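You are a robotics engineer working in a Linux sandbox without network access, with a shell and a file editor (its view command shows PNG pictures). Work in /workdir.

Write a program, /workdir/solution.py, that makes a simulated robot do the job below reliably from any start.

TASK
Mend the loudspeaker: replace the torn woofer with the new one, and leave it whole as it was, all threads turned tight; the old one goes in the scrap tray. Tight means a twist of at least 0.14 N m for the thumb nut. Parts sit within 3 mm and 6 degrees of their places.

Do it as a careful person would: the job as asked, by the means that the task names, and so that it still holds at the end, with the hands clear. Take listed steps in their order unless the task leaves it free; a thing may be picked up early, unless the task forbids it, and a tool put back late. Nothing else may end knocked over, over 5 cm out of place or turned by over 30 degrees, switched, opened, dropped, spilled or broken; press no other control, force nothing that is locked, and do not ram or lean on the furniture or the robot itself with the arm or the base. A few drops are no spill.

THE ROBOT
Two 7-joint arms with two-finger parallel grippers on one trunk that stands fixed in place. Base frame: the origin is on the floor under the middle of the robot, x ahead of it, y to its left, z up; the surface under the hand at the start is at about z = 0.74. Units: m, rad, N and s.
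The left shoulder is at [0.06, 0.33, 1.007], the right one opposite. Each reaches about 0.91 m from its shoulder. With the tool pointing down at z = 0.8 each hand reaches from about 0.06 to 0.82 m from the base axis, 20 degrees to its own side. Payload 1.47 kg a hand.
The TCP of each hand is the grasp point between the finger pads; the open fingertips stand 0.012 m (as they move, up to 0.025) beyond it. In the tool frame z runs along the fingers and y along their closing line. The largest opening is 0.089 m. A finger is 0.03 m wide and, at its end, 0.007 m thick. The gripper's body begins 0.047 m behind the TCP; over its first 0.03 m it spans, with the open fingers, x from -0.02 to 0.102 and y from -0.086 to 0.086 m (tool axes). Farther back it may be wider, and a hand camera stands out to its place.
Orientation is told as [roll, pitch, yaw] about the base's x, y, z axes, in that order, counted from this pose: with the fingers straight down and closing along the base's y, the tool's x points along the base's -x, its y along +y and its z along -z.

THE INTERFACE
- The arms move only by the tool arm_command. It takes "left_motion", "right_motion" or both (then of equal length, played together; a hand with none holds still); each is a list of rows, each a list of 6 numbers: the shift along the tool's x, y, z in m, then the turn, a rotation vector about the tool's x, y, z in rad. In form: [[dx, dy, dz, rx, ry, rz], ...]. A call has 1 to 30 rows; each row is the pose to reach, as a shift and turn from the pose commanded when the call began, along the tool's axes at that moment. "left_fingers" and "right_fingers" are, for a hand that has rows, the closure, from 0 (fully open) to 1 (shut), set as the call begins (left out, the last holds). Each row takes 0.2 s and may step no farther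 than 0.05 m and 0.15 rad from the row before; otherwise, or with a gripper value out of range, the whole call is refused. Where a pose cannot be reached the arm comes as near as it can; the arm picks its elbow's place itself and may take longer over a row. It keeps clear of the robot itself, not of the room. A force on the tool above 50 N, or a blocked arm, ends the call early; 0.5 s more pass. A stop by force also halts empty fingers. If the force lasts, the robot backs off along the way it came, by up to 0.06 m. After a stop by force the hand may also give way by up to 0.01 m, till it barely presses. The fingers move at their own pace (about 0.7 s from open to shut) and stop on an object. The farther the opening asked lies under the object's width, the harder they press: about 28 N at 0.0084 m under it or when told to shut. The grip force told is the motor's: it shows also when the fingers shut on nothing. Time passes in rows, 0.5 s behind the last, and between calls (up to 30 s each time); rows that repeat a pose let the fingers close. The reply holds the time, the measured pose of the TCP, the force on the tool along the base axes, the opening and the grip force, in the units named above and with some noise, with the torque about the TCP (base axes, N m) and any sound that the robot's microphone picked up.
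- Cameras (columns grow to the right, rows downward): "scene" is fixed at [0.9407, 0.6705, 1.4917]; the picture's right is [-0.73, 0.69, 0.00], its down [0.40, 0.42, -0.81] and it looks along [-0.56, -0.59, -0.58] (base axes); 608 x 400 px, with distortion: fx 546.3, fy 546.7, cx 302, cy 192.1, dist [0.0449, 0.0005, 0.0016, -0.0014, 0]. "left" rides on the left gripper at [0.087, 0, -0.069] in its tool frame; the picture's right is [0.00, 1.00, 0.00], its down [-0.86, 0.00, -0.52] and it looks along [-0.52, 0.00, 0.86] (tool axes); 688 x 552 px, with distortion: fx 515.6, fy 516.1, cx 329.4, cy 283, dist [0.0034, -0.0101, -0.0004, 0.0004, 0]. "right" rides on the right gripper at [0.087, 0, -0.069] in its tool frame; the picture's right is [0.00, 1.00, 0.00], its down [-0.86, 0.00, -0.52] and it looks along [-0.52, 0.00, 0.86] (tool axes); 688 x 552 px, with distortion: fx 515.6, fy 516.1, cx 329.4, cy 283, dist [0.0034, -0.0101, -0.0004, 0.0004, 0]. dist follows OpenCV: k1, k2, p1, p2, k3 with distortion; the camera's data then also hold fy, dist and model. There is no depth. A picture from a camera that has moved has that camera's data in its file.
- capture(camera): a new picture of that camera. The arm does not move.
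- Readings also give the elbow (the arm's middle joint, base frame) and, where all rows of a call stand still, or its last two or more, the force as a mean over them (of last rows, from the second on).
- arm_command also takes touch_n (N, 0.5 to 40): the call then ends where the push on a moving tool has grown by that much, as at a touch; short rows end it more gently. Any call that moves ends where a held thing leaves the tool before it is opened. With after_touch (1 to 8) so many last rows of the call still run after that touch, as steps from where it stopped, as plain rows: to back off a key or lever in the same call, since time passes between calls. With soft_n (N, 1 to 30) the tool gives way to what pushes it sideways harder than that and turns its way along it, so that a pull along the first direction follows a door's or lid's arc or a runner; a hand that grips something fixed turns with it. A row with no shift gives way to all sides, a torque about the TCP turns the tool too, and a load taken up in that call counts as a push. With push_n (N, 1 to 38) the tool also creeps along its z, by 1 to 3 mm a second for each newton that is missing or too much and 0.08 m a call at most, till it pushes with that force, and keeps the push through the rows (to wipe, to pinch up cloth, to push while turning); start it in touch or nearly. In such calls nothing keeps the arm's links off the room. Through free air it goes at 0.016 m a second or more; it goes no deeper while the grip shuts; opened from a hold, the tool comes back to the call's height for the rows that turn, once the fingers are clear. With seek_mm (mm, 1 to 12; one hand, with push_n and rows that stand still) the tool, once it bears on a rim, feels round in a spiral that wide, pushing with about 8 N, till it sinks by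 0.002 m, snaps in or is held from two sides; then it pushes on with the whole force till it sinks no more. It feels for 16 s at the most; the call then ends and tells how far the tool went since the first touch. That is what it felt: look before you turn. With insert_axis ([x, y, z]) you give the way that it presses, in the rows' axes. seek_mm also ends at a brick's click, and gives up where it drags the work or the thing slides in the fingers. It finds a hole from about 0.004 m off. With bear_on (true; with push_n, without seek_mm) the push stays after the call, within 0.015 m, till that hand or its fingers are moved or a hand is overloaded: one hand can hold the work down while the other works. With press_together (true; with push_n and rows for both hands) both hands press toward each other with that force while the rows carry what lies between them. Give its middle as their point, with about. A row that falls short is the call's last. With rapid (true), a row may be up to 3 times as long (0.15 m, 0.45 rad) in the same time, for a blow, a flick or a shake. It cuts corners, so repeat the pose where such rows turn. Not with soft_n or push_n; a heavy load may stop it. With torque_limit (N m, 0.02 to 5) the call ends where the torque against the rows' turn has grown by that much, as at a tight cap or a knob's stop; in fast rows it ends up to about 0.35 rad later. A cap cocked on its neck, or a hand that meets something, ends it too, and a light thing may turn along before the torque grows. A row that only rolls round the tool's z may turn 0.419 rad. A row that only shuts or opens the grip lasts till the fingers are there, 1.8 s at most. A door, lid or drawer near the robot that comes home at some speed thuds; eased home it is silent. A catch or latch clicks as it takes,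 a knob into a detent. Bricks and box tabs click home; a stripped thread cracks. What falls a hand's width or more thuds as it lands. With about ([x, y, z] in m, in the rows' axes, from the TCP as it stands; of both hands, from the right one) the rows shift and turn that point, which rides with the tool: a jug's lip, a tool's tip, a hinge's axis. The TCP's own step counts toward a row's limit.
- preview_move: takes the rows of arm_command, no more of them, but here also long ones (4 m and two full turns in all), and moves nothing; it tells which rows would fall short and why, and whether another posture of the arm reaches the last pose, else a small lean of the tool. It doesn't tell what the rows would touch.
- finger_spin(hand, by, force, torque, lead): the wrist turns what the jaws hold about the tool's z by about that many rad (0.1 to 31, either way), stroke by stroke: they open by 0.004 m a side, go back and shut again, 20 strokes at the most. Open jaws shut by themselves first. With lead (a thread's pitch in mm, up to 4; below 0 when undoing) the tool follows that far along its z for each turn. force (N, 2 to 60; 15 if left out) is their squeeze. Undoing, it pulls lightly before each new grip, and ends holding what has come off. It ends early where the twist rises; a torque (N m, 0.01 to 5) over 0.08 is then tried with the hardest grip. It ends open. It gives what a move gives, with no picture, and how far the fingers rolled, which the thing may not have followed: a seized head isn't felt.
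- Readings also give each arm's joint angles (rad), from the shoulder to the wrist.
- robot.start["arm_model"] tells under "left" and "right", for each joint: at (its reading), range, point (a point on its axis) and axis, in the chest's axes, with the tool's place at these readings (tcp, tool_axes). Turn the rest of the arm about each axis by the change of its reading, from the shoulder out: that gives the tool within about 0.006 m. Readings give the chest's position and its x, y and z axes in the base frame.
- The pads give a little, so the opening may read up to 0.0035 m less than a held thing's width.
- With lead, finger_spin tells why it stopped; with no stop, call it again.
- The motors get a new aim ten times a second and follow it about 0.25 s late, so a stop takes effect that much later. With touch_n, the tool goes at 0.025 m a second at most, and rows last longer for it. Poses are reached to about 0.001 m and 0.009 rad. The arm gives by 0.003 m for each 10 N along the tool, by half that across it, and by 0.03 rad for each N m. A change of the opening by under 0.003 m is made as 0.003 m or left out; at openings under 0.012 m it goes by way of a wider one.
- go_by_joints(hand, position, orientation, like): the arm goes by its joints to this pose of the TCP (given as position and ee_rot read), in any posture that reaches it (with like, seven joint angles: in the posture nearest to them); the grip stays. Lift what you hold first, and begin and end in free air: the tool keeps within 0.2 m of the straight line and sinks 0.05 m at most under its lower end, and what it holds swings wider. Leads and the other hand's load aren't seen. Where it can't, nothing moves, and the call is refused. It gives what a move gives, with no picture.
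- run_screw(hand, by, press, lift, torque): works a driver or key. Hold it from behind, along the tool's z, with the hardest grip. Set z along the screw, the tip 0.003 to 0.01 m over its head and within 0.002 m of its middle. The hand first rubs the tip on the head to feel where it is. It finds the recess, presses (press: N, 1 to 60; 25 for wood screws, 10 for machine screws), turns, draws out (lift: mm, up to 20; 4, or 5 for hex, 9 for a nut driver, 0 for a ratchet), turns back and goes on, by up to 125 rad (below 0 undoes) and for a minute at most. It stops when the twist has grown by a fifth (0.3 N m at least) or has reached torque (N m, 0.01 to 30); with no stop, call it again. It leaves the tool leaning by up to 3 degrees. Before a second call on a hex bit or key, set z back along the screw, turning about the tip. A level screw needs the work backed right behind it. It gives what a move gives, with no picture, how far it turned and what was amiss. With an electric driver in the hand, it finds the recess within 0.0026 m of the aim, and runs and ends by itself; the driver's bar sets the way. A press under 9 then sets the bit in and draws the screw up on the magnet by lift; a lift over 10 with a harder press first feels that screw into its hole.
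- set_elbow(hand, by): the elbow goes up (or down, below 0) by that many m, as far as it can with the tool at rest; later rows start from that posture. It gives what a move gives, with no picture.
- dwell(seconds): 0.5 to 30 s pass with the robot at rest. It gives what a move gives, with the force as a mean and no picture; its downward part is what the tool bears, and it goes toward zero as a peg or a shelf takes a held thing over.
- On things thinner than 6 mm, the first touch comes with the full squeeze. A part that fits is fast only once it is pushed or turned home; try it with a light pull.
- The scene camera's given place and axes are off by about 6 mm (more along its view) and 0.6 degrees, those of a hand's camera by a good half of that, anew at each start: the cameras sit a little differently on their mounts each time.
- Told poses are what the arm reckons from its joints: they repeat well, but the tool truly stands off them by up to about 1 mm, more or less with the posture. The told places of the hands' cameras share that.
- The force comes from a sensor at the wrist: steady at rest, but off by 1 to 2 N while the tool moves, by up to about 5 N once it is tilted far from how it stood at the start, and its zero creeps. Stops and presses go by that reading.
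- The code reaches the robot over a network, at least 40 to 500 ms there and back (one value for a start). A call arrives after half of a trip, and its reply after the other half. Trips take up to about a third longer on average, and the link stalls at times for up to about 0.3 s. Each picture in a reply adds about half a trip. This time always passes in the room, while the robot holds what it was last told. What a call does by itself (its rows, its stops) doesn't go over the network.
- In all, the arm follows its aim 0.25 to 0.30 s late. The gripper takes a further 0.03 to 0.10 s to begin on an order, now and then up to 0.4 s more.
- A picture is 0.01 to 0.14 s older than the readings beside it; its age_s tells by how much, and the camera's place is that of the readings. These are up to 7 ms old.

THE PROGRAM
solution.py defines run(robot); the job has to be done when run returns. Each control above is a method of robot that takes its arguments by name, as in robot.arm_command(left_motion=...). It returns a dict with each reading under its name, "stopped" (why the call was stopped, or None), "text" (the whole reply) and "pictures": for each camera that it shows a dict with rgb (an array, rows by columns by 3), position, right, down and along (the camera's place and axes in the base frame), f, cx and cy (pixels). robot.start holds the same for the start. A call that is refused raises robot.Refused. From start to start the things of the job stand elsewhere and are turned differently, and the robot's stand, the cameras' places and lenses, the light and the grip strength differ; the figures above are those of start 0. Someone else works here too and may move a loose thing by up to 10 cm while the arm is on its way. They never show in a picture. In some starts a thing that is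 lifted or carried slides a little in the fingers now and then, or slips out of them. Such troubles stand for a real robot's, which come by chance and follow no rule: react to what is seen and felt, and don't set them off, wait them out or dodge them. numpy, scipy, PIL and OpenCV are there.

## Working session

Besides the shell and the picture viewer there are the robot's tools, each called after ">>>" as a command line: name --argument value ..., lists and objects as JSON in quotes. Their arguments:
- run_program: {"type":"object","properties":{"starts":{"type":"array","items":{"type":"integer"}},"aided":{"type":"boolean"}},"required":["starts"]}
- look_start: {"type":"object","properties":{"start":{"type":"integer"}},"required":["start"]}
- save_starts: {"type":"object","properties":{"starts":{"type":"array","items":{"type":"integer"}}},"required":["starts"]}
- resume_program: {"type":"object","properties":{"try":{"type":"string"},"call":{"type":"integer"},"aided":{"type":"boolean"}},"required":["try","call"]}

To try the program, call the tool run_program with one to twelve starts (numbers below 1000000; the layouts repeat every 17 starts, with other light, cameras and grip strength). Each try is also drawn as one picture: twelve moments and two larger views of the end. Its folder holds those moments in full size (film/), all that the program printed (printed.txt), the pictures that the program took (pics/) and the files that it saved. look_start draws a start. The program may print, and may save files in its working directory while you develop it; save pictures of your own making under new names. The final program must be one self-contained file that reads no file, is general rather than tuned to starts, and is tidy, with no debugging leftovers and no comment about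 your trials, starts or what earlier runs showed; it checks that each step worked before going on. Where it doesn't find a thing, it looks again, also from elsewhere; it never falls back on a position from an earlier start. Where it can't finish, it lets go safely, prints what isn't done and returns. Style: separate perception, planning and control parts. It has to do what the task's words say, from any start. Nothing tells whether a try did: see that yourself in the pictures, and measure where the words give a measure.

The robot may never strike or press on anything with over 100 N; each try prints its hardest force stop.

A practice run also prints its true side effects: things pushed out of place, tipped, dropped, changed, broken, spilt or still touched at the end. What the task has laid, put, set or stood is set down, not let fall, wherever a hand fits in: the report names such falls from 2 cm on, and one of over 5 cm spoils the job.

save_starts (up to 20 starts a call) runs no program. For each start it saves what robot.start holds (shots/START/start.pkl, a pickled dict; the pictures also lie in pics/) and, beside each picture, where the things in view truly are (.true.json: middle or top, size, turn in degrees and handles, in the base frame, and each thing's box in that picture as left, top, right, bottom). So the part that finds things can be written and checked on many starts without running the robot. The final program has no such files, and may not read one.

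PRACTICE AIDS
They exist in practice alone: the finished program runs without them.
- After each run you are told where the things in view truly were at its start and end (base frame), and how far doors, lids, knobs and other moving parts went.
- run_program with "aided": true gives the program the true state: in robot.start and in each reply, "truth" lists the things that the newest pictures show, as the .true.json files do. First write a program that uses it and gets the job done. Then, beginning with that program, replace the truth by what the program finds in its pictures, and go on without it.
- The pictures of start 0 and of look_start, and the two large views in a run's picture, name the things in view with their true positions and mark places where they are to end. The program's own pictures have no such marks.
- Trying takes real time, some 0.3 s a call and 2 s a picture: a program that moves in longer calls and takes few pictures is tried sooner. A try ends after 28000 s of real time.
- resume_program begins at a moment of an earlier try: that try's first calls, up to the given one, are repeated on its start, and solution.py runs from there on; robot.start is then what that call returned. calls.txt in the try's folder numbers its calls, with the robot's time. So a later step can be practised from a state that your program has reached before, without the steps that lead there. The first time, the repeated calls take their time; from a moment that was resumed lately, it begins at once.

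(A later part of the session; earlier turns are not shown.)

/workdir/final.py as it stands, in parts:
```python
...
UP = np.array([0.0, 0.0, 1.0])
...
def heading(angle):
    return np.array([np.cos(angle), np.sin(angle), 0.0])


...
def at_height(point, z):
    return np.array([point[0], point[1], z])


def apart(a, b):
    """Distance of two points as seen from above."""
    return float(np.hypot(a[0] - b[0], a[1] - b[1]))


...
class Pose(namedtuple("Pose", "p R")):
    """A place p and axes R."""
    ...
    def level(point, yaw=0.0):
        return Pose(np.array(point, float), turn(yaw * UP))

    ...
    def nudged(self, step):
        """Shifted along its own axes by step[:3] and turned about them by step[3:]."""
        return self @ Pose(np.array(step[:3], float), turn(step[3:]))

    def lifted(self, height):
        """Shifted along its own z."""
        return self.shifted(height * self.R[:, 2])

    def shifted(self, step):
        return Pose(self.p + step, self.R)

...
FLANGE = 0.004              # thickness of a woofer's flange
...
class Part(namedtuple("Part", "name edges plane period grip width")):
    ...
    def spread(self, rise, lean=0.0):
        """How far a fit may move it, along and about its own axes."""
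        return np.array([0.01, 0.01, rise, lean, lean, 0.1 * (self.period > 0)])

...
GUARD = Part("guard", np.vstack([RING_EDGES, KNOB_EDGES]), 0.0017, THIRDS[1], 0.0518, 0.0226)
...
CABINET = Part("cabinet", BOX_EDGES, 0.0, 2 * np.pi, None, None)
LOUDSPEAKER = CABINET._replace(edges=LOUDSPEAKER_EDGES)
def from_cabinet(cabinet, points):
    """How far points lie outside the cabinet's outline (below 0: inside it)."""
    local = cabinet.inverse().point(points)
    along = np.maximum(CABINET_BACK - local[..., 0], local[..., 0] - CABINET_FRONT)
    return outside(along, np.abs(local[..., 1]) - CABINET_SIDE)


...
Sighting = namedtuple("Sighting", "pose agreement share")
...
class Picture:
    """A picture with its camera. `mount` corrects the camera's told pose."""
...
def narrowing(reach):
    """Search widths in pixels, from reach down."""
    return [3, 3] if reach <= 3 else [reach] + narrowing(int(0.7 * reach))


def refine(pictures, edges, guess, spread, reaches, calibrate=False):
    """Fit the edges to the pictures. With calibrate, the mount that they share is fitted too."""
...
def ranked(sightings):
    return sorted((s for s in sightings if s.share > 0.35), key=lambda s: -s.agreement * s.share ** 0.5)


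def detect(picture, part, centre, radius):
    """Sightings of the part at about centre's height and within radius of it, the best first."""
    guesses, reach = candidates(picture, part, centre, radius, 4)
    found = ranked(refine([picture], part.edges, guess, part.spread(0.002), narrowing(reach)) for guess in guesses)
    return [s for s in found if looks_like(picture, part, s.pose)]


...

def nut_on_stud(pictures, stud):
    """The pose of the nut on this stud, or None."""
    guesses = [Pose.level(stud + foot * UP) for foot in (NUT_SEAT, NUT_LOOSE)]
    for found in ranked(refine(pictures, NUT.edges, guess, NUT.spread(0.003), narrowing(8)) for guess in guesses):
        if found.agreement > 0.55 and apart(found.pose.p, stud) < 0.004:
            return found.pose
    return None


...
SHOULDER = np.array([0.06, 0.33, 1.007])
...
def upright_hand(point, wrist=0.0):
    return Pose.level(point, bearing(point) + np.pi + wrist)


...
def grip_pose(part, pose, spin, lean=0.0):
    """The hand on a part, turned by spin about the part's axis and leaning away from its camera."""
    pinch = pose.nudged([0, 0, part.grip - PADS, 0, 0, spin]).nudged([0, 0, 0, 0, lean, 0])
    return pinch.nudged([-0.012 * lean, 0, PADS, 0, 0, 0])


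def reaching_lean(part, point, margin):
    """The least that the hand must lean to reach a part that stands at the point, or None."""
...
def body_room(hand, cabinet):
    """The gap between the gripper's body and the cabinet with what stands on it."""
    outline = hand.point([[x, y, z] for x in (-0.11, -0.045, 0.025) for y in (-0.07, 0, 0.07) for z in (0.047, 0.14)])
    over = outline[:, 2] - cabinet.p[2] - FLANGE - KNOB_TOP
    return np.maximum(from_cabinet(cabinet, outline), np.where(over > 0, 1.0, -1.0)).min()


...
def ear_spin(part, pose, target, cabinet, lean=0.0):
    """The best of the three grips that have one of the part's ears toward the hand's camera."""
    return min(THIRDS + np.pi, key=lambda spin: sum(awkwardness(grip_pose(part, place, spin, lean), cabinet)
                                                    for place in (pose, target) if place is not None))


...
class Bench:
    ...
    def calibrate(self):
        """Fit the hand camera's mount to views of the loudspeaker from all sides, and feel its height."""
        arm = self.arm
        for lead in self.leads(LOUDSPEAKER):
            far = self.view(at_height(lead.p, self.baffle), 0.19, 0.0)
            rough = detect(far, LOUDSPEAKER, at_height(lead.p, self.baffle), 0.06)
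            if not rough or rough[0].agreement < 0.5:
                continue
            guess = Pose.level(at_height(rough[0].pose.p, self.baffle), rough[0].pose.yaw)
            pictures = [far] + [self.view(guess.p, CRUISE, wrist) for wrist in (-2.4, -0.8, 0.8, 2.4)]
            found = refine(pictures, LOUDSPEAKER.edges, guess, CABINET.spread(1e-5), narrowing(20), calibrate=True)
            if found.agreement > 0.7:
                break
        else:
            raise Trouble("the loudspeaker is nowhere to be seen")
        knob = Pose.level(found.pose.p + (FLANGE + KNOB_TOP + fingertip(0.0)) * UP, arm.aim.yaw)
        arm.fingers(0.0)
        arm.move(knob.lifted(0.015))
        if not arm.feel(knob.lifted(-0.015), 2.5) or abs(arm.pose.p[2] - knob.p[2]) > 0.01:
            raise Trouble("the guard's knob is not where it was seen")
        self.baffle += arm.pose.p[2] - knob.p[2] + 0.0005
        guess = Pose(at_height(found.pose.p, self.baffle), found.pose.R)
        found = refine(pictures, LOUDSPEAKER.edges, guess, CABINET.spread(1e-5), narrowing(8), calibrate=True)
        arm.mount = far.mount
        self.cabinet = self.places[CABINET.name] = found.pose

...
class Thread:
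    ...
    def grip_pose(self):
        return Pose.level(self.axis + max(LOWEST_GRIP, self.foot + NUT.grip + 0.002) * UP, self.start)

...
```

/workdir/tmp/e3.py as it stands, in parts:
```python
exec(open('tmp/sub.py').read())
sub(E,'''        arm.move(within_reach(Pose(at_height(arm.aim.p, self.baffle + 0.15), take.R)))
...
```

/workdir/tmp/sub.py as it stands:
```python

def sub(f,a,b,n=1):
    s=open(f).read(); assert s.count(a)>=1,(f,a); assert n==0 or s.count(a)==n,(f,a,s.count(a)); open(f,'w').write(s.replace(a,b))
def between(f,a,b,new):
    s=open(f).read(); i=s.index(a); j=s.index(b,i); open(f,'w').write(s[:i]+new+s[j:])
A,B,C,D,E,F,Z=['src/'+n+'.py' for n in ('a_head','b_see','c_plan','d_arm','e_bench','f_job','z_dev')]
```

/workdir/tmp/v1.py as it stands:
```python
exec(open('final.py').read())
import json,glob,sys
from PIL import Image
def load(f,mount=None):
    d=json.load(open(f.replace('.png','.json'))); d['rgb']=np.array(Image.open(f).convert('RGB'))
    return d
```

```bash
cd /workdir && cat > tmp/v4.py <<'EOF'
exec(open('tmp/v1.py').read())
import os,re,time,pickle
from multiprocessing import Pool
C=pickle.load(open('tmp/cal.pkl','rb'))
def plain(P,g,r=20):
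    return refine(P,LOUDSPEAKER.edges,g,CABINET.spread(1e-5),narrowing(r),calibrate=True)
def job(k):
    run,mount,pose=C[k%len(C)]; pose=Pose(*pose); rng=np.random.default_rng(k)
    err=rng.normal(size=6)*np.array([.0025,.0025,.0045,.004,.005,.004])*2
    P=[Picture(load(f),np.zeros(6),0.089) for f in sorted(glob.glob(f'runs/{run}/pics/*_left.png'))[1:6]]
    for p in P: p.told=p.told.nudged(mount).nudged(-err)
    rough=detect(P[0],LOUDSPEAKER,pose.p,0.06)
    if not rough or rough[0].agreement<0.5: return run,err,None,None
    g=Pose.level(at_height(rough[0].pose.p,0.862),rough[0].pose.yaw)
    a=[];f=Sighting(g,0,0)
    for _ in range(4):
        f=plain(P,f.pose); a.append(round(f.agreement,2))
        if f.agreement>0.87: break
    b=[]
    if a[0]<0.87:
        for p in P: p.mount=np.zeros(6)
        f=Sighting(g,0,0)
        for _ in range(4):
            f=plain(P,f.pose,40); b.append(round(f.agreement,2))
            if f.agreement>0.87: break
    return run,err,a,b
with Pool(2) as p: R=p.map(job,range(120))
for r in R:
    if r[2] is None or r[2][0]<0.87: print(r[0],(1000*r[1]).round(),r[2],r[3])
EOF
time python3 tmp/v4.py
```

```text
009_start13 [  2.   4.   3. -10.   9.   4.] [0.35, 0.56, 0.91] [0.91]
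009_start17 [ 10. -13.   4.  -5.  -5.  -2.] [0.32, 0.38, 0.39, 0.43] [0.46, 0.93]
009_start18 [ -3.  -1.  15.   5. -16.  -0.] [0.36, 0.37, 0.84, 0.92] [0.71, 0.92]
009_start2 [-4. -7. -2.  3. 11.  1.] [0.48, 0.92] [0.92]
009_start20 [  5.   9. -23.  -1.  10.  11.] None None
009_start29 [ -9.  -7. -12.  -3. -23.  -2.] [0.3, 0.31, 0.31, 0.32] [0.33, 0.39, 0.43, 0.91]
009_start33 [-6. -4. -7.  2. -2.  1.] [0.43, 0.43, 0.43, 0.43] [0.92]
009_start7 [ 0.  7. 11. -4. -3. -4.] [0.37, 0.39, 0.37, 0.42] [0.51, 0.91]
011_start10 [ -0.   5.   7.   6.  16. -10.] [0.5, 0.92] [0.92]
011_start13 [  9. -15.   9.   1.  13.   3.] None None
011_start18 [  3.  -5. -14. -23.  -4.  10.] [0.57, 0.92] [0.92]
011_start43 [ -2.   5.   4.  -5.   7. -12.] [0.53, 0.92] [0.92]
011_start44 [-2.  6. 13.  3.  4. -4.] [0.41, 0.5, 0.92] [0.92]
011_start45 [  2.   8. -16.  13.  -0.  -6.] [0.69, 0.91] [0.91]
011_start47 [ -7.  -6. -12.  -5.  14. -13.] [0.43, 0.42, 0.54, 0.92] [0.92]
012_start49 [-10. -15.  10.  13.  13.  -3.] None None
012_start51 [ 6.  4.  9. -9.  9. -1.] [0.37, 0.38, 0.39, 0.38] [0.32, 0.9]
012_start54 [ 8.  4. -9. -2. -3. 19.] [0.43, 0.92] [0.92]
012_start58 [-0. -6. 23.  4.  6. -2.] None None
032_start102 [  4.  -2. -12.   5.  10.   4.] [0.39, 0.39, 0.52, 0.91] [0.91]
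032_start104 [ 7.  1.  2.  7.  4. 12.] [0.4, 0.53, 0.9] [0.9]
032_start59 [ -6.  -5.  -7.   6. -10.  -8.] [0.36, 0.37, 0.38, 0.38] [0.38, 0.91]
032_start60 [ -6.   1.  -0.   4. -13.   9.] [0.41, 0.92] [0.92]
032_start61 [  2.  -5.   7.   8. -20. -10.] [0.42, 0.91] [0.91]
032_start63 [7. 1. 3. 9. 8. 5.] [0.37, 0.53, 0.91] [0.91]
032_start67 [ -3.   0. -17. -16. -14.  -6.] None None
033_start207 [  3.   7.   2. -12.   1.   1.] [0.42, 0.41, 0.41, 0.42] [0.92]
033_start209 [  2.  -2.   6. -11.  17.  -2.] [0.52, 0.91] [0.91]
033_start213 [-5. -1. 11. 14. -5. 10.] [0.36, 0.41, 0.9] [0.9]
033_start214 [  4. -15.  -3.  12. -12.   0.] [0.32, 0.33, 0.34, 0.35] [0.36, 0.53, 0.93]
033_start215 [-4.  2. 16.  7.  4. 12.] [0.52, 0.91] [0.91]
033_start217 [ -3.   0. -19. -11.  -8.  -2.] None None
033_start219 [-5.  8. 17. -0. -9. -5.] [0.32, 0.31, 0.31, 0.32] [0.34, 0.91]
009_start10 [ -5.  -2.   7. -10. -13.   9.] [0.33, 0.56, 0.92] [0.92]
009_start13 [ -3.  -5.  10.  -9. -18.   5.] [0.46, 0.91] [0.91]
009_start14 [-5. -7. -4. -3. -9. -2.] [0.42, 0.42, 0.43, 0.42] [0.91]
009_start17 [  4.  12. -15.  -1.  12.   9.] None None
009_start18 [ -3.  -1. -13.   5.  13.  10.] [0.56, 0.92] [0.92]
009_start2 [ -6.   1.  11. -13.  -6.  -6.] [0.38, 0.42, 0.42, 0.92] [0.92]
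009_start29 [ 9.  4.  6.  0. 13.  6.] [0.33, 0.35, 0.38, 0.39] [0.38, 0.91]
009_start32 [  4.   2.  24.  -8. -16.   8.] None None
011_start10 [ -5.  -0.   5. -13. -14.  -8.] [0.29, 0.32, 0.55, 0.92] [0.92]
011_start38 [ -3.   9.   9.   4.  11. -13.] [0.39, 0.4, 0.4, 0.4] [0.92]
011_start39 [  2.  -3.  24. -13.   7.  -1.] [0.45, 0.46, 0.9] [0.9]
011_start43 [ 3. -4.  4. -4. 13.  0.] [0.71, 0.91] [0.92]
011_start47 [ 9.  5. 10. -8. -6. -6.] [0.34, 0.36, 0.37, 0.44] [0.42, 0.92]
011_start49 [ -7.  -2.  -0.   3. -10.   9.] [0.42, 0.55, 0.91] [0.91]
012_start13 [ -8.  -2. -21.   8. -12.  -1.] None None
012_start30 [ 6. -6. -8. -7. -1.  3.] [0.4, 0.52, 0.91] [0.91]
012_start49 [-8. -1.  6.  6. -8.  4.] [0.41, 0.52, 0.91] [0.91]
012_start52 [ -4.  -3. -10.   4.  -4.   7.] [0.38, 0.9] [0.9]
012_start54 [ 9. -2. -1.  4. -3.  0.] [0.41, 0.92] [0.92]
012_start55 [  1.   4. -12.  -4.   6.  -2.] None None
012_start56 [-12.  -5. -12. -11.  -4.   9.] [0.39, 0.41, 0.41, 0.41] [0.41, 0.68, 0.92]
012_start57 [ 6. -4. 11.  5.  6. -6.] [0.44, 0.9] [0.9]
012_start66 [-1. -1. 19.  1. -5. 11.] [0.46, 0.46, 0.46, 0.47] [0.92]
032_start100 [ -5.   7.  -7. -14.  -4.  13.] [0.42, 0.54, 0.93] [0.93]
032_start102 [ -1.   6.  -4.  -8. -13.  -7.] [0.55, 0.91] [0.91]
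032_start104 [-5. -6.  5.  6.  4.  9.] [0.45, 0.9] [0.9]
032_start59 [ -6.   1.   7.   4. -10.   9.] [0.36, 0.91] [0.91]
032_start60 [ -4. -10.   5.   6.  -3.   3.] [0.34, 0.35, 0.39, 0.39] [0.51, 0.92]
032_start61 [ 3. 11.  9. -9. -6.  7.] [0.34, 0.35, 0.35, 0.38] [0.34, 0.91]
032_start62 [  6.  -6.   6. -10.  11. -12.] [0.5, 0.92] [0.92]
032_start64 [-0.  6. 18. -0. -2.  8.] [0.26, 0.27, 0.34, 0.35] [0.42, 0.91]
032_start65 [  4.   2.   4.  -1.  10. -12.] [0.49, 0.92] [0.92]
032_start67 [  2.  -9.  -0.  14. -15.   5.] [0.37, 0.42, 0.42, 0.42] [0.41, 0.91]
033_start205 [15.  0. 18. -9.  7.  9.] [0.27, 0.27, 0.28, 0.24] [0.25, 0.32, 0.91]
033_start207 [  4.   6.   0. -10.   8.   3.] [0.41, 0.42, 0.42, 0.42] [0.92]
033_start209 [  1.   1.  11.  -0. -13.  -0.] [0.73, 0.91] [0.91]
033_start211 [-7.  5. -5.  2. -9. 18.] [0.57, 0.92] [0.92]
033_start212 [  8.   3.  -1. -18.  10.  20.] [0.39, 0.4, 0.41, 0.4] [0.4, 0.91]
033_start214 [  5. -10.  -7.   7.   0.  -7.] [0.32, 0.34, 0.39, 0.4] [0.39, 0.93]
033_start215 [ -3.   0.   9. -13.  -1.  11.] [0.74, 0.91] [0.91]
033_start219 [-4.  9. -7. -2.  1.  2.] [0.51, 0.91] [0.91]
real	3m11.853s
user	5m53.835s
sys	0m9.568s
```

```bash
cd /workdir && python3 - <<'EOF'
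exec(open('tmp/sub.py').read())
sub(B,'''def nut_on_stud(''','''def fit_mount(pictures, guess, reach):
    """The loudspeaker at the guess's height, as the pictures show it once the mount that they share is fitted."""
    for _ in range(6):
        found = refine(pictures, LOUDSPEAKER.edges, guess, CABINET.spread(1e-5), narrowing(reach), calibrate=True)
        if found.agreement > 0.87:
            break
        guess = found.pose
    return found


def nut_on_stud(''')
sub(E,'''            rough = detect(far, LOUDSPEAKER, at_height(lead.p, self.baffle), 0.06)
''','''            rough = ranked(s for rise in (-0.014, 0.0, 0.014)
                           for s in detect(far, LOUDSPEAKER, at_height(lead.p, self.baffle + rise), 0.06))
''')
sub(E,'''            found = refine(pictures, LOUDSPEAKER.edges, guess, CABINET.spread(1e-5), narrowing(20), calibrate=True)
            if found.agreement > 0.7:
''','''            found = fit_mount(pictures, guess, 40)
            if found.agreement > 0.78:
''')
sub(E,'''        guess = Pose(at_height(found.pose.p, self.baffle), found.pose.R)
        found = refine(pictures, LOUDSPEAKER.edges, guess, CABINET.spread(1e-5), narrowing(8), calibrate=True)
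''','''        found = fit_mount(pictures, Pose(at_height(found.pose.p, self.baffle), found.pose.R), 8)
''')
EOF
cat src/[a-f]_*.py > tmp/cand.py
cat > tmp/v5.py <<'EOF'
exec(open('tmp/v1.py').read().replace("'final.py'","'tmp/cand.py'"))
import os,re,time,pickle
from multiprocessing import Pool
C=pickle.load(open('tmp/cal.pkl','rb'))
def job(k):
    run,mount,pose=C[k%len(C)]; pose=Pose(*pose); rng=np.random.default_rng(k)
    err=rng.normal(size=6)*np.array([.0025,.0025,.0045,.004,.005,.004])*(2 if k<120 else 1)
    P=[Picture(load(f),np.zeros(6),0.089) for f in sorted(glob.glob(f'runs/{run}/pics/*_left.png'))[1:6]]
    for p in P: p.told=p.told.nudged(mount).nudged(-err)
    rough=ranked(s for rise in (-0.014,0,0.014) for s in detect(P[0],LOUDSPEAKER,pose.p+rise*UP,0.06))
    if not rough or rough[0].agreement<0.5: return run,err,None,rough[0].agreement
    g=Pose.level(at_height(rough[0].pose.p,0.862),rough[0].pose.yaw)
    f=fit_mount(P,g,40)
    return run,err,f.agreement,rough[0].agreement,np.linalg.norm(f.pose.p-pose.p)
with Pool(2) as p: R=p.map(job,range(180))
for r in R:
    if r[2] is None or r[2]<0.87: print(r[0],(1000*r[1]).round(),r[2:])
print(np.percentile([r[3] for r in R],[0,5,50]), np.percentile([r[4] for r in R if r[2]],[50,95,100]))
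EOF
time python3 tmp/v5.py; grep -l "no longer where" runs/*/printed.txt runs/*/log.txt 2>/dev/null
```

```text
Still running in the background as job /tmp/bash_jobs.1000/4fbe5fe1c55a (pid 8827).
```

```bash
cd /workdir && cat /tmp/bash_jobs.1000/4fbe5fe1c55a/stdout /tmp/bash_jobs.1000/4fbe5fe1c55a/stderr; cat runs/*/printed.txt | sort | uniq -c | sort -rn | head -40
```

```text
033_start205 [15.  0. 18. -9.  7.  9.] (0.31615636948846965, 0.9167873804015073, np.float64(0.01148004620868386))
[0.85099245 0.87822196 0.91888638] [1.03425951e-05 5.11298655e-05 1.14800462e-02]
runs/009_start13/printed.txt
runs/011_start45/printed.txt
runs/032_start102/printed.txt
runs/032_start64/printed.txt
runs/009_start13/log.txt
runs/011_start45/log.txt
runs/032_start102/log.txt
runs/032_start64/log.txt

real	10m11.540s
user	19m13.459s
sys	0m10.111s
     54 The loudspeaker is mended and the torn woofer is in the scrap tray.
     39 Trouble: a pose was out of reach.
     19 Trouble: the first thumb nut is caught.
     15 Trouble: the second thumb nut met something on its way.
     15 Trouble: the guard is nowhere to be seen.
     11 Trouble: dropped on purpose.
     10 taken dict_keys(['stopped', 'text', 'taken', 'truth', 'pictures'])
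      9 Trouble: the fingers met something on the way to the first thumb nut.
      8 Trouble: something is in the way under the third thumb nut.
      7 Trouble: the third thumb nut has slid in the fingers.
      7 Trouble: the second thumb nut has slid in the fingers.
      7 Trouble: the guard slipped out of the fingers.
      6 done: fitting the new woofer
      5 Trouble: the scrap tray is nowhere to be seen.
      5 Trouble: the new woofer is nowhere to be seen.
      5 Trouble: the first thumb nut has slid in the fingers.
      5 STOPPED the guard is nowhere to be seen
      4 done: fitting the guard
      4 dict_keys(['stopped', 'text', 'clock', 'left_position', 'left_ee_rot', 'left_contact_force', 'left_mean force', 'left_moment', 'left_grip_width', 'left_grip_force', 'left_joint angles', 'left_elbow', 'right_position', 'right_ee_rot', 'right_contact_force', 'right_mean force', 'right_moment', 'right_grip_width', 'right_grip_force', 'right_joint angles', 'right_elbow', 'chest position', 'chest axes', 'fingers rolled', 'strokes', 'truth', 'pictures'])
      4 Trouble: the guard is no longer where it was.
      4 Traceback (most recent call last):
      4 STOPPED the new woofer is nowhere to be seen
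      4 Refused: row 1 steps farther than a row can; nothing moved
      4   File "solution.py", line 69, in run
      4   File "solution.py", line 60, in roll
      4   File "solution.py", line 24, in cmd
      4   File "<frozen runpy>", line 88, in _run_code
      4   File "<frozen runpy>", line 203, in _run_module_as_main
      4     ~~~~~^^^^^^^^^^^^^^^^^^^^^^^^^^^^^^^^^^^^^^^^^^^^^^^^^^^^^^^^^^^^^^^^^^^^^^^^^^^^^^^^^^
      4     ~~~~^^^^^^^^^^^^^^^^^^^^^^^^^^^^^^^^^^^^^^^^^^^^^^^^^^^^^^^^^^^^^^^^^^^^^^^
      4     roll(5.8, step=0.41 if i==0 else 1.2, **({} if i==0 else dict(rapid=True)))
      4     r = s.take(s.robot.arm_command(**a, **kw))
      4     L.cmd([[0,0,dz*(i+1)/k,0,0,a*(i+1)/k] for i in range(k)], fingers, 'roll %.2f'%a, **kw); print('    q', L.q)
      4            ~~~~~~~~~~~~^^
```

```bash
cd /workdir && cat exp.py src/y_exp.py src/z_dev.py; for r in 009_start13 011_start45 032_start102 032_start64; do echo == $r; grep -n -B3 -A3 "no longer where" runs/$r/log.txt | cut -c1-220; done; ls runs | tail -50 | tr '\n' ' '
```

```text
# usage: python3 exp.py RUN CALL 'dict of experiment' [extra file] -> solution.py that resumes from the saved state
import sys,pickle,subprocess
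run,call,exp=sys.argv[1],int(sys.argv[2]),sys.argv[3]
st=pickle.load(open(f'runs/{run}/states.pkl','rb'))[call]
open('tmp/extra.py','w').write(f'''
_ST=pickle.loads({pickle.dumps(st)!r})
EXP={exp}
'''+open('src/y_exp.py').read()+(open(sys.argv[4]).read() if len(sys.argv)>4 else ''))
r=subprocess.run(["./mk.sh","tmp/extra.py"],capture_output=True,text=True); print((r.stdout+r.stderr).strip())
def _restore(robot):
    r=Repair(robot); b=r.bench
    b.arm.mount=_ST['mount']; b.baffle=_ST['baffle']; b.cabinet=Pose(*_ST['cabinet']); r.home=Pose(*_ST['home']); r.tight=_ST['tight']
    b.places={k:Pose(*v) for k,v in _ST['places'].items()}; b.rests={k:Pose(*v) for k,v in _ST['rests'].items()}
    _S['step']=_ST['step']-1; _S['bench']=b; _S['repair']=r
    return r
def _tell(arm):
    _true(arm.robot.r.capture(camera='scene')); _S['n']+=1
    _S['meta'].append(dict(n=_S['n'],where='tell',truth=None,mount=arm.mount,opening=arm.opening,pose=tuple(arm.pose),cam='scene',load=None))
    out={k:[(t['centre'],t['yaw'],t['tilt']) for t in v] for k,v in _S['truth'].items() if 'nut' in k or 'woofer' in k or 'guard' in k}
    log('TRUTH',out); print('TRUTH',out)
_follow=Arm.follow
def _drop_follow(arm,poses,opening=None,**o):
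    w=_where()
    if EXP.get('drops') and arm.load and EXP['where'] in w and apart(poses[-1].p,arm.aim.p)>EXP.get('least',0.1):
        f=EXP['drops'].pop(0); k=max(1,int(round(f*len(poses))))
        _follow(arm,poses[:k]); load=arm.load; arm.load=None
        _follow(arm,poses[k:k+2] or poses[-1:],0.034); arm.load=load
        log('DROP at',arm.pose.p); print('DROP at',arm.pose.p)
        load=arm.load; arm.load=None; arm.fingers(0.0); _tell(arm); arm.load=load
        raise Trouble('dropped on purpose')
    return _follow(arm,poses,opening,**o)
Arm.follow=_drop_follow
def run(robot):
    try:
        r=_restore(_Robot(robot)); steps=list(r.steps())[_ST['step']:][:EXP.get('steps',1)]
        if 'passes' in EXP: _G['MOST_PASSES']=EXP['passes']
        if 'before' in _G: before(r)
        for name,step in steps: r.achieve(step); print('done:',name)
    except Trouble as t: print('STOPPED',t)
    except Exception: log(traceback.format_exc()); print('EXC', traceback.format_exc()[-900:])


# ---- development harness (not part of the final program) ----
import pickle, traceback, time
np.set_printoptions(precision=4, suppress=True, linewidth=250)
_LOG = open('log.txt', 'w', buffering=1)
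_S = dict(n=0, t=0.0, truth={}, meta=[])
def log(*a): print(*a, file=_LOG)
def _where():
    return '>'.join(f.name for f in traceback.extract_stack() if f.name in _NAMES)[-60:]
_NAMES = {n for c in (Bench, Thread, Repair) for n in vars(c)} - {'achieve', 'hop', '__init__'} | {'settle', 'feel', 'grip', 'fingers'}
def _true(reply):
    seen = {}
    for t in reply.get('truth') or []:
        if 'centre' in t: seen.setdefault(t['name'], []).append(t)
    _S['truth'] = seen
    return seen
def _tpose(name):
    key = {'cabinet': 'speaker cabinet', 'guard': 'wire guard'}.get(name, 'thumb nut' if 'nut' in name else name)
    out = []
    for t in _S['truth'].get(key, []):
        a = np.radians(t['yaw']); c = np.array(t['centre'])
        p = {'speaker cabinet': at_height(c - 0.042 * heading(a), 0.862), 'wire guard': c - 0.007 * heading(a) - 0.0185 * UP,
             'thumb nut': c - 0.009 * UP, 'scrap tray': at_height(c, 0.74)}.get(key, c - 0.007 * heading(a) + 0.0187 * UP)
        out.append((p, t['yaw'], t['tilt']))
    return out
def _cmp(name, pose):
    ts = _tpose(name)
    if pose is None or not ts: return str(ts)
    p, y, tilt = min(ts, key=lambda t: np.linalg.norm(t[0] - pose.p))
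    return 'p %s y %.1f tilt %.1f | err mm %s true yaw %s tilt %s' % (pose.p, np.degrees(pose.yaw), np.degrees(pose.tilt), (1000 * (pose.p - p)).round(1), y, tilt)
class _Robot:
    def __init__(s, robot): s.r = robot; s.start = robot.start; s.Refused = robot.Refused
    def __getattr__(s, name):
        def call(**kw):
            try: r = getattr(s.r, name)(**kw)
            except s.Refused as e: log('REFUSED', name, e, kw); raise
            _S['n'] += 1
            if name == 'capture':
                seen = _true(r); a = _S.get('bench').arm
                _S['meta'].append(dict(n=_S['n'], where=_where(), truth=r.get('truth'), mount=a.mount, opening=a.opening, pose=tuple(a.pose), cam=kw['camera'], load=a.load and (a.load.part.name, tuple(a.load.hold))))
                pickle.dump(_S['meta'], open('meta.pkl', 'wb'))
                log(_S['n'], 'pic', _where())
                return r
            side = 'right' if 'right_motion' in kw else 'left'
            extra = [l for l in r['text'].split('\n') if not l.startswith(('left_', 'right_', 'chest', 'clock', 'truth', 'left joints allow', 'right joints allow', 'stopped', 'stops so far'))]
            f = r.get(side + '_mean force', r[side + '_contact_force'])
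            log(_S['n'], 't%.0f' % r['clock'], _where(), 'p', np.array(r[side + '_position']), 'o', np.array(r[side + '_ee_rot']), 'F', np.array(f), 'Mz', r[side + '_moment'][2], 'w', r[side + '_grip_width'],
                'q7', r[side + '_joint angles'][6], 'es %.2f' % ((np.array(r['left_elbow']) - SHOULDER) @ heading(bearing(r['left_position']) + np.pi / 2)), ('STOP ' + r['stopped'].split(';')[0][11:70]) if r['stopped'] else '', extra or '')
            return r
        return call
def _wrap(owner, name, show):
    old = owner[name] if isinstance(owner, dict) else getattr(owner, name)
    def new(*a, **k):
        out = old(*a, **k)
        try: log('   #', name, show(out, *a))
        except Exception: log(traceback.format_exc())
        return out
    if isinstance(owner, dict): owner[name] = new
    else: setattr(owner, name, new)
_G = globals()
_wrap(_G, 'recognise', lambda o, pics, part, *a: (part.name, _cmp(part.name, o), o and round(judge(pics, part.edges, o).agreement, 2)))
_wrap(_G, 'cabinet_exactly', lambda o, pics, p: (_cmp('cabinet', o), (1000 * (o.p - p.p)).round(1)))
_wrap(_G, 'nut_on_stud', lambda o, pics, stud: (_cmp('nut', o), o and ((1000 * (o.p - stud)).round(1), round(judge(pics, NUT.edges, o).agreement, 2))))
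_wrap(_G, 'pose_in_hand', lambda o, pic, part, hand, e: (part.name, _cmp(part.name, o.pose), 'a %.2f' % o.agreement, 'change', (1000 * (e.inverse() @ o.pose).p).round(1), round(np.degrees((e.inverse() @ o.pose).tilt), 1)))
_wrap(Bench, 'close_on', lambda o, b, part, pose, *a: (part.name, 'moved', (1000 * (o.p - pose.p)).round(1)))
_wrap(Bench, 'calibrate', lambda o, b: (b.baffle, b.arm.mount))
_wrap(Bench, 'free_place', lambda o, b: o)
_wrap(Bench, 'check_hold', lambda o, b: o and 'SLID')
_wrap(_G, 'lying_grips', lambda o, *a: np.round(o, 2).tolist())
_wrap(_G, 'detect_fallen', lambda o, *a: [(s.pose.p, round(s.pose.tilt, 2), round(s.agreement, 2)) for s in o[:3]])
_wrap(_G, 'scrap_plan', lambda o, *a: o)
_init = Trouble.__init__
Trouble.__init__ = lambda s, m: (log('TROUBLE', _S['n'], m), _init(s, m))[1]
_mend = Bench.mend_posture
def _mp(b):
    r = _S['repair']
    _S.setdefault('states', {})[_S['n']] = dict(mount=b.arm.mount, baffle=b.baffle, cabinet=b.cabinet and tuple(b.cabinet), places={k: tuple(v) for k, v in b.places.items()}, rests={k: tuple(v) for k, v in b.rests.items()}, home=r.home and tuple(r.home), tight=set(r.tight), step=_S['step'])
    pickle.dump(_S['states'], open('states.pkl', 'wb'))
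    log('-- pass after call', _S['n'])
    return _mend(b)
Bench.mend_posture = _mp
_achieve = Repair.achieve
def _ach(s, step):
    _S['bench'] = s.bench; _S['repair'] = s; _S['step'] = _S.get('step', -1) + 1
    log('== STEP', getattr(step, 'func', step).__name__, [getattr(a, 'name', a) for a in getattr(step, 'args', [])])
    return _achieve(s, step)
Repair.achieve = _ach
_run = run
def run(robot):
    try: _run(_Robot(robot))
    except Exception: log(traceback.format_exc()); print('EXC', traceback.format_exc()[-600:])
== 009_start13
437-335 t794 fit>pick>close_on p [0.7379 0.2714 0.9815] o [-0.002  0.003  3.044] F [-0.4  0.   0.5] Mz -0.01 w 0.0331 q7 -0.009  
438-336 t796 fit>pick>close_on p [0.7432 0.2708 0.8316] o [-0.002  0.003  3.046] F [0.1 0.4 0.2] Mz -0.01 w 0.0331 q7 -0.005  
439-337 pic fit>pick>close_on
440:TROUBLE 337 the guard is no longer where it was
441-338 t800 fit>look_at_cabinet>find>two_views>view p [0.7378 0.2713 0.981 ] o [-0.002  0.005  3.046] F [-0.2  0.1  0.3] Mz -0.02 w 0.0331 q7 -0.007  
442-339 t803 fit>look_at_cabinet>find>two_views>view p [0.6079 0.0747 0.9805] o [-0.005 -0.004  1.398] F [0.  0.5 0.2] Mz -0.01 w 0.0889 q7 -1.21  
443-340 pic fit>look_at_cabinet>find>two_views>view
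== 011_start45
532-399 t786 fit>pick>close_on p [0.7046 0.3953 0.98  ] o [ 0.002  0.004 -3.056] F [0.4 0.6 0.1] Mz -0.01 w 0.0336 q7 -0.129 es -0.03  
533-400 t788 fit>pick>close_on p [0.7051 0.3953 0.8304] o [ 0.002  0.002 -3.052] F [0.5 0.7 0.4] Mz -0.01 w 0.0336 q7 -0.175 es -0.04  
534-401 pic fit>pick>close_on
535:TROUBLE 401 the guard is no longer where it was
536--- pass after call 401
537-402 t791 fit>look_at_cabinet>find>two_views>view p [0.705  0.3952 0.9793] o [ 0.002  0.004 -3.054] F [0.6 0.2 0. ] Mz 0.0 w 0.0336 q7 -0.127 es -0.03  
538-403 t794 fit>look_at_cabinet>find>two_views>view p [0.6038 0.1948 0.9791] o [-0.003 -0.003  1.592] F [0.4 0.5 0.3] Mz -0.01 w 0.0887 q7 -1.314 es -0.00  
== 032_start102
474-357 t702 fit>pick>close_on>feel p [0.7197 0.3904 0.8702] o [ 0.003 -0.002 -3.061] F [-0.4 -0.6 -0.3] Mz 0.01 w 0.0337 q7 -0.044 es -0.01  
475-358 t704 fit>pick>close_on>feel p [0.7199 0.3903 0.8303] o [ 0.003 -0.002 -3.061] F [-0.4 -0.4  0. ] Mz 0.02 w 0.0337 q7 -0.045 es -0.01  
476-359 pic fit>pick>close_on
477:TROUBLE 359 the guard is no longer where it was
478--- pass after call 359
479-360 t707 fit>look_at_cabinet>find>two_views>view p [0.719  0.3905 0.979 ] o [ 0.003 -0.002 -3.061] F [-0.4 -0.4 -0.2] Mz 0.01 w 0.0337 q7 -0.035 es -0.01  
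480-361 t710 fit>look_at_cabinet>find>two_views>view p [0.6189 0.1736 0.9796] o [-0.002 -0.002  1.562] F [-0.4 -0.3 -0.3] Mz 0.02 w 0.0884 q7 -1.241 es 0.02  
== 032_start64
480-363 t736 fit>pick>close_on>feel p [0.7372 0.2818 0.8701] o [-0.004  0.002  3.054] F [ 0.   0.1 -0.7] Mz 0.01 w 0.0335 q7 -0.106 es -0.02  
481-364 t739 fit>pick>close_on>feel p [0.737  0.282  0.8293] o [-0.004  0.002  3.054] F [ 0.2  0.  -0.7] Mz 0.0 w 0.0335 q7 -0.112 es -0.03  
482-365 pic fit>pick>close_on
483:TROUBLE 365 the guard is no longer where it was
484--- pass after call 365
485-366 t741 fit>look_at_cabinet>find>two_views>view p [0.7367 0.2815 0.9789] o [-0.004  0.002  3.054] F [ 0.1  0.2 -0.6] Mz 0.0 w 0.0335 q7 -0.075 es -0.01  
486-367 t744 fit>look_at_cabinet>find>two_views>view p [0.6083 0.0748 0.9788] o [0.002 0.002 1.401] F [-0.2  0.  -0.7] Mz 0.01 w 0.0888 q7 -1.293 es 0.00  
012_start53 012_start54 012_start55 012_start56 012_start57 012_start58 012_start66 013_start56 014_start56 015_start56 016_start56 017_start56 018_start56 019_start56 020_start56 021_start56 022_start56 023_start56 024_start56 025_start56 026_start56 027_start56 028_start56 029_start56 030_start56 031_start56 032_start100 032_start102 032_start104 032_start106 032_start59 032_start60 032_start61 032_start62 032_start63 032_start64 032_start65 032_start67 033_start205 033_start207 033_start209 033_start210 033_start211 033_start212 033_start213 033_start214 033_start215 033_start216 033_start217 033_start219 
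```

```bash
cd /workdir && for r in 009_start13 011_start45 032_start102 032_start64; do echo == $r; grep -n "recognise ('guard'\|no longer" runs/$r/log.txt | cut -c1-170; done; grep -n "STEP\|-- pass" runs/012_start56/log.txt | head -50; grep -n "recognise ('guard'\|free_place (" runs/012_start56/log.txt | cut -c1-200; grep -n "# free_place" runs/012_start56/log.txt
```

```text
== 009_start13
271:   # recognise ('guard', 'p [0.6076 0.0716 0.8664] y -83.6 tilt 0.2 | err mm [-0.7 -0.4  0.9] true yaw -84.0 tilt 0', 0.9)
285:   # recognise ('guard', 'p [0.6076 0.0715 0.8663] y -83.6 tilt 0.2 | err mm [-0.7 -0.5  0.8] true yaw -84.0 tilt 0', 0.92)
320:   # recognise ('guard', 'p [0.7429 0.2715 0.7392] y -5.3 tilt 0.4 | err mm [-0.1 -1.1 -0.3] true yaw -5.0 tilt 0', 0.93)
436:   # recognise ('guard', 'p [0.7426 0.2718 0.7394] y -5.3 tilt 0.4 | err mm [-0.4 -0.8 -0.1] true yaw -5.0 tilt 0', 0.92)
440:TROUBLE 337 the guard is no longer where it was
455:   # recognise ('guard', '[(array([0.7821, 0.2049, 0.7395]), -7.0, 0)]', None)
463:   # recognise ('guard', 'p [0.7815 0.2047 0.7392] y 113.2 tilt 0.4 | err mm [-0.5 -0.1 -0.3] true yaw -7.0 tilt 0', 0.92)
482:   # recognise ('guard', 'p [0.7816 0.2048 0.7392] y 113.2 tilt 0.4 | err mm [-0.4 -0.  -0.3] true yaw -7.0 tilt 0', 0.92)
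500:   # recognise ('guard', 'p [0.7815 0.2046 0.7392] y 113.2 tilt 0.4 | err mm [-0.6 -0.2 -0.3] true yaw -7.0 tilt 0', 0.92)
518:   # recognise ('guard', 'p [0.7815 0.2047 0.7395] y 113.2 tilt 0.4 | err mm [-0.6 -0.1  0. ] true yaw -7.0 tilt 0', 0.92)
536:   # recognise ('guard', 'p [0.7816 0.2046 0.7393] y 113.2 tilt 0.4 | err mm [-0.4 -0.3 -0.2] true yaw -7.0 tilt 0', 0.92)
554:   # recognise ('guard', 'p [0.7815 0.2045 0.7394] y 113.2 tilt 0.4 | err mm [-0.6 -0.3 -0.1] true yaw -7.0 tilt 0', 0.92)
572:   # recognise ('guard', 'p [0.7816 0.2045 0.739 ] y 113.2 tilt 0.4 | err mm [-0.4 -0.3 -0.5] true yaw -7.0 tilt 0', 0.92)
590:   # recognise ('guard', 'p [0.7815 0.2047 0.7391] y 113.2 tilt 0.4 | err mm [-0.6 -0.1 -0.4] true yaw -7.0 tilt 0', 0.92)
== 011_start45
323:   # recognise ('guard', 'p [0.6047 0.1905 0.8652] y 12.2 tilt 0.2 | err mm [-0.4 -0.1 -0.3] true yaw -108.0 tilt 0', 0.92)
337:   # recognise ('guard', 'p [0.6049 0.1905 0.8649] y 12.2 tilt 0.2 | err mm [-0.3 -0.2 -0.6] true yaw -108.0 tilt 0', 0.91)
365:   # recognise ('guard', 'p [0.7063 0.3951 0.7383] y -115.0 tilt 0.2 | err mm [-0.7 -0.2 -1.2] true yaw -115.0 tilt 0', 0.93)
531:   # recognise ('guard', 'p [0.7062 0.3948 0.7387] y 5.0 tilt 0.2 | err mm [-0.8 -0.5 -0.8] true yaw -115.0 tilt 0', 0.94)
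535:TROUBLE 401 the guard is no longer where it was
551:   # recognise ('guard', '[(array([0.6785, 0.4641, 0.7395]), -120.0, 0)]', None)
559:   # recognise ('guard', 'p [0.6781 0.4635 0.7387] y 0.4 tilt 0.2 | err mm [-0.4 -0.5 -0.8] true yaw -120.0 tilt 0', 0.93)
598:   # recognise ('guard', 'p [0.6044 0.1896 0.8653] y -107.8 tilt 0.2 | err mm [-0.8 -0.1 -0.2] true yaw -108.0 tilt 0', 0.92)
== 032_start102
313:   # recognise ('guard', 'p [0.6185 0.1698 0.866 ] y -77.2 tilt 0.4 | err mm [0.  1.  0.5] true yaw -77.0 tilt 0', 0.92)
327:   # recognise ('guard', 'p [0.6187 0.1698 0.8662] y 42.8 tilt 0.3 | err mm [0.3 1.  0.7] true yaw -77.0 tilt 0', 0.92)
359:   # recognise ('guard', 'p [0.7193 0.3904 0.7395] y 4.7 tilt 0.2 | err mm [0.4 0.1 0. ] true yaw -115.0 tilt 0', 0.92)
472:   # recognise ('guard', 'p [0.7194 0.3906 0.739 ] y 4.7 tilt 0.2 | err mm [ 0.4  0.3 -0.5] true yaw -115.0 tilt 0', 0.92)
477:TROUBLE 359 the guard is no longer where it was
493:   # recognise ('guard', '[(array([0.7901, 0.3913, 0.7395]), -116.0, 0)]', None)
501:   # recognise ('guard', 'p [0.7898 0.3926 0.739 ] y 4.6 tilt 0.2 | err mm [-0.2  1.3 -0.5] true yaw -116.0 tilt 0', 0.93)
549:   # recognise ('guard', 'p [0.6342 0.3906 0.7391] y 5.1 tilt 0.1 | err mm [ 0.3  1.3 -0.4] true yaw -115.0 tilt 0', 0.93)
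587:   # recognise ('guard', 'p [0.6192 0.1704 0.8659] y -77.3 tilt 0.2 | err mm [0.7 0.5 0.4] true yaw -78.0 tilt 0', 0.92)
== 032_start64
323:   # recognise ('guard', 'p [0.608  0.0717 0.8642] y 36.2 tilt 0.2 | err mm [-0.3 -0.2 -1.3] true yaw -84.0 tilt 0', 0.91)
337:   # recognise ('guard', 'p [0.6079 0.0718 0.8646] y 36.1 tilt 0.2 | err mm [-0.3 -0.1 -0.9] true yaw -84.0 tilt 0', 0.92)
367:   # recognise ('guard', 'p [0.7378 0.2816 0.7383] y 115.0 tilt 0.2 | err mm [-0.2 -0.  -1.2] true yaw -5.0 tilt 0', 0.93)
478:   # recognise ('guard', 'p [0.7377 0.2818 0.7377] y 115.0 tilt 0.1 | err mm [-0.3  0.2 -1.8] true yaw -5.0 tilt 0', 0.92)
483:TROUBLE 365 the guard is no longer where it was
499:   # recognise ('guard', '[(array([0.7031, 0.3479, 0.7395]), -7.0, 0)]', None)
507:   # recognise ('guard', 'p [0.7024 0.3473 0.7383] y 112.8 tilt 0.1 | err mm [-0.6 -0.6 -1.2] true yaw -7.0 tilt 0', 0.93)
543:   # recognise ('guard', 'p [0.6075 0.0717 0.8647] y -83.9 tilt 0.2 | err mm [ 0.3 -0.2 -0.8] true yaw -84.0 tilt 0', 0.92)
3:== STEP get_ready []
4:-- pass after call 2
36:== STEP draw_near []
37:-- pass after call 30
47:== STEP take_off_nut [0]
48:-- pass after call 34
131:-- pass after call 110
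144:== STEP take_off_nut [1]
145:-- pass after call 115
210:-- pass after call 173
223:== STEP take_off_nut [2]
224:-- pass after call 178
285:-- pass after call 232
298:== STEP take_off_guard []
299:-- pass after call 237
340:-- pass after call 265
347:== STEP scrap_woofer []
348:-- pass after call 270
384:-- pass after call 298
392:== STEP fit ['new woofer', 0.0]
393:-- pass after call 303
434:-- pass after call 331
446:== STEP fit ['guard', 0.004]
447:-- pass after call 336
482:-- pass after call 358
494:== STEP put_on_nut [0]
495:-- pass after call 363
527:-- pass after call 383
597:-- pass after call 446
609:== STEP put_on_nut [1]
610:-- pass after call 451
641:-- pass after call 470
728:-- pass after call 550
740:== STEP put_on_nut [2]
741:-- pass after call 555
771:-- pass after call 573
847:-- pass after call 642
859:== STEP scrap_woofer []
860:-- pass after call 647
300:   # recognise ('guard', 'p [0.6001 0.1291 0.8657] y 43.6 tilt 0.2 | err mm [0.7 0.2 0.2] true yaw -77.0 tilt 0', 0.9)
314:   # recognise ('guard', 'p [0.6    0.129  0.8658] y 43.6 tilt 0.2 | err mm [0.6 0.2 0.3] true yaw -77.0 tilt 0', 0.91)
346:   # recognise ('guard', 'p [0.7158 0.3386 0.739 ] y -0.4 tilt 0.3 | err mm [-0.2  0.5 -0.5] true yaw -1.0 tilt 0', 0.93)
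457:   # recognise ('guard', 'p [0.716  0.3384 0.7394] y -0.5 tilt 0.2 | err mm [-0.   0.3 -0.1] true yaw -1.0 tilt 0', 0.93)
493:   # recognise ('guard', 'p [0.6003 0.1285 0.8659] y -76.6 tilt 0.2 | err mm [-0.1  0.7  0.4] true yaw -77.0 tilt 0', 0.91)
304:   # free_place [0.7153 0.339  0.7399]
```

```bash
cd /workdir && cat > tmp/v6.py <<'EOF'
exec(open('tmp/cand.py').read())
import pickle,glob
rng=np.random.default_rng(0); res=[]; far=0; n=0; rng_max=[]
for f in sorted(glob.glob('runs/032_*/states.pkl')+glob.glob('runs/012_*/states.pkl')):
    S=pickle.load(open(f,'rb')); st=[s for s in S.values() if s['step']==7]
    if not st: continue
    st=st[0]; cab=Pose(*st['cabinet']); g=Pose(*st['places']['guard']); rr=[]
    for _ in range(200):
        p=g.shifted(rng.uniform(0.05,0.1)*heading(rng.uniform(0,6.283))).nudged([0,0,0,0,0,rng.normal()*0.1])
        if from_cabinet(cab,p.p)<0.07: continue
        n+=1
        lean=reaching_lean(GUARD,p.p,-0.003)
        if lean is None: far+=1; continue
        if lean>0: h=grip_pose(GUARD,p,upright_hand(p.p).yaw-p.yaw,lean)
        else: h=grip_pose(GUARD,p,ear_spin(GUARD,p,cab.lifted(FLANGE),cab))
        rr.append(body_room(h,cab))
    res+=rr; print(f[5:18],round(apart(g.p,SHOULDER),3),round(float(from_cabinet(cab,g.p)),3),np.round(np.percentile(rr,[0,5,50]),3))
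print(n,far,np.mean(np.array(res)<0),np.mean(np.array(res)<0.01))
for d in (0.72,0.75,0.78,0.8,0.82,0.85): print(d,reaching_lean(GUARD,at_height(SHOULDER+d*heading(0),0.74),-0.003))
EOF
python3 tmp/v6.py
```

```text
012_start13/s 0.685 0.126 [0.003 0.019 0.086]
012_start30/s 0.686 0.129 [0.01  0.023 0.091]
012_start49/s 0.639 0.126 [0.005 0.022 0.093]
012_start51/s 0.659 0.128 [0.001 0.012 0.085]
012_start52/s 0.581 0.125 [0.    0.005 0.066]
012_start53/s 0.692 0.127 [0.004 0.023 0.112]
012_start54/s 0.643 0.125 [0.009 0.017 0.101]
012_start55/s 0.628 0.125 [-0.002  0.013  0.102]
012_start56/s 0.656 0.126 [-0.     0.02   0.095]
012_start57/s 0.642 0.125 [0.005 0.012 0.079]
012_start58/s 0.651 0.125 [-0.003  0.004  0.07 ]
012_start66/s 0.644 0.126 [0.003 0.015 0.085]
032_start100/ 0.647 0.126 [0.004 0.02  0.089]
032_start102/ 0.662 0.13 [0.004 0.015 0.094]
032_start104/ 0.692 0.126 [0.006 0.029 0.111]
032_start106/ 0.629 0.125 [-0.002  0.012  0.097]
032_start59/s 0.692 0.127 [0.006 0.019 0.084]
032_start60/s 0.569 0.126 [-0.003  0.002  0.07 ]
032_start61/s 0.49 0.126 [0.001 0.007 0.077]
032_start62/s 0.649 0.143 [-0.001  0.008  0.083]
032_start63/s 0.653 0.126 [-0.004 -0.001  0.058]
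032_start64/s 0.68 0.134 [0.004 0.018 0.09 ]
032_start65/s 0.64 0.126 [0.012 0.021 0.099]
032_start67/s 0.596 0.128 [-0.     0.006  0.09 ]
4125 0 0.005818181818181818 0.04072727272727273
0.72 0.25
0.75 0.25
0.78 0.25
0.8 0.4
0.82 0.5
0.85 0.6
```

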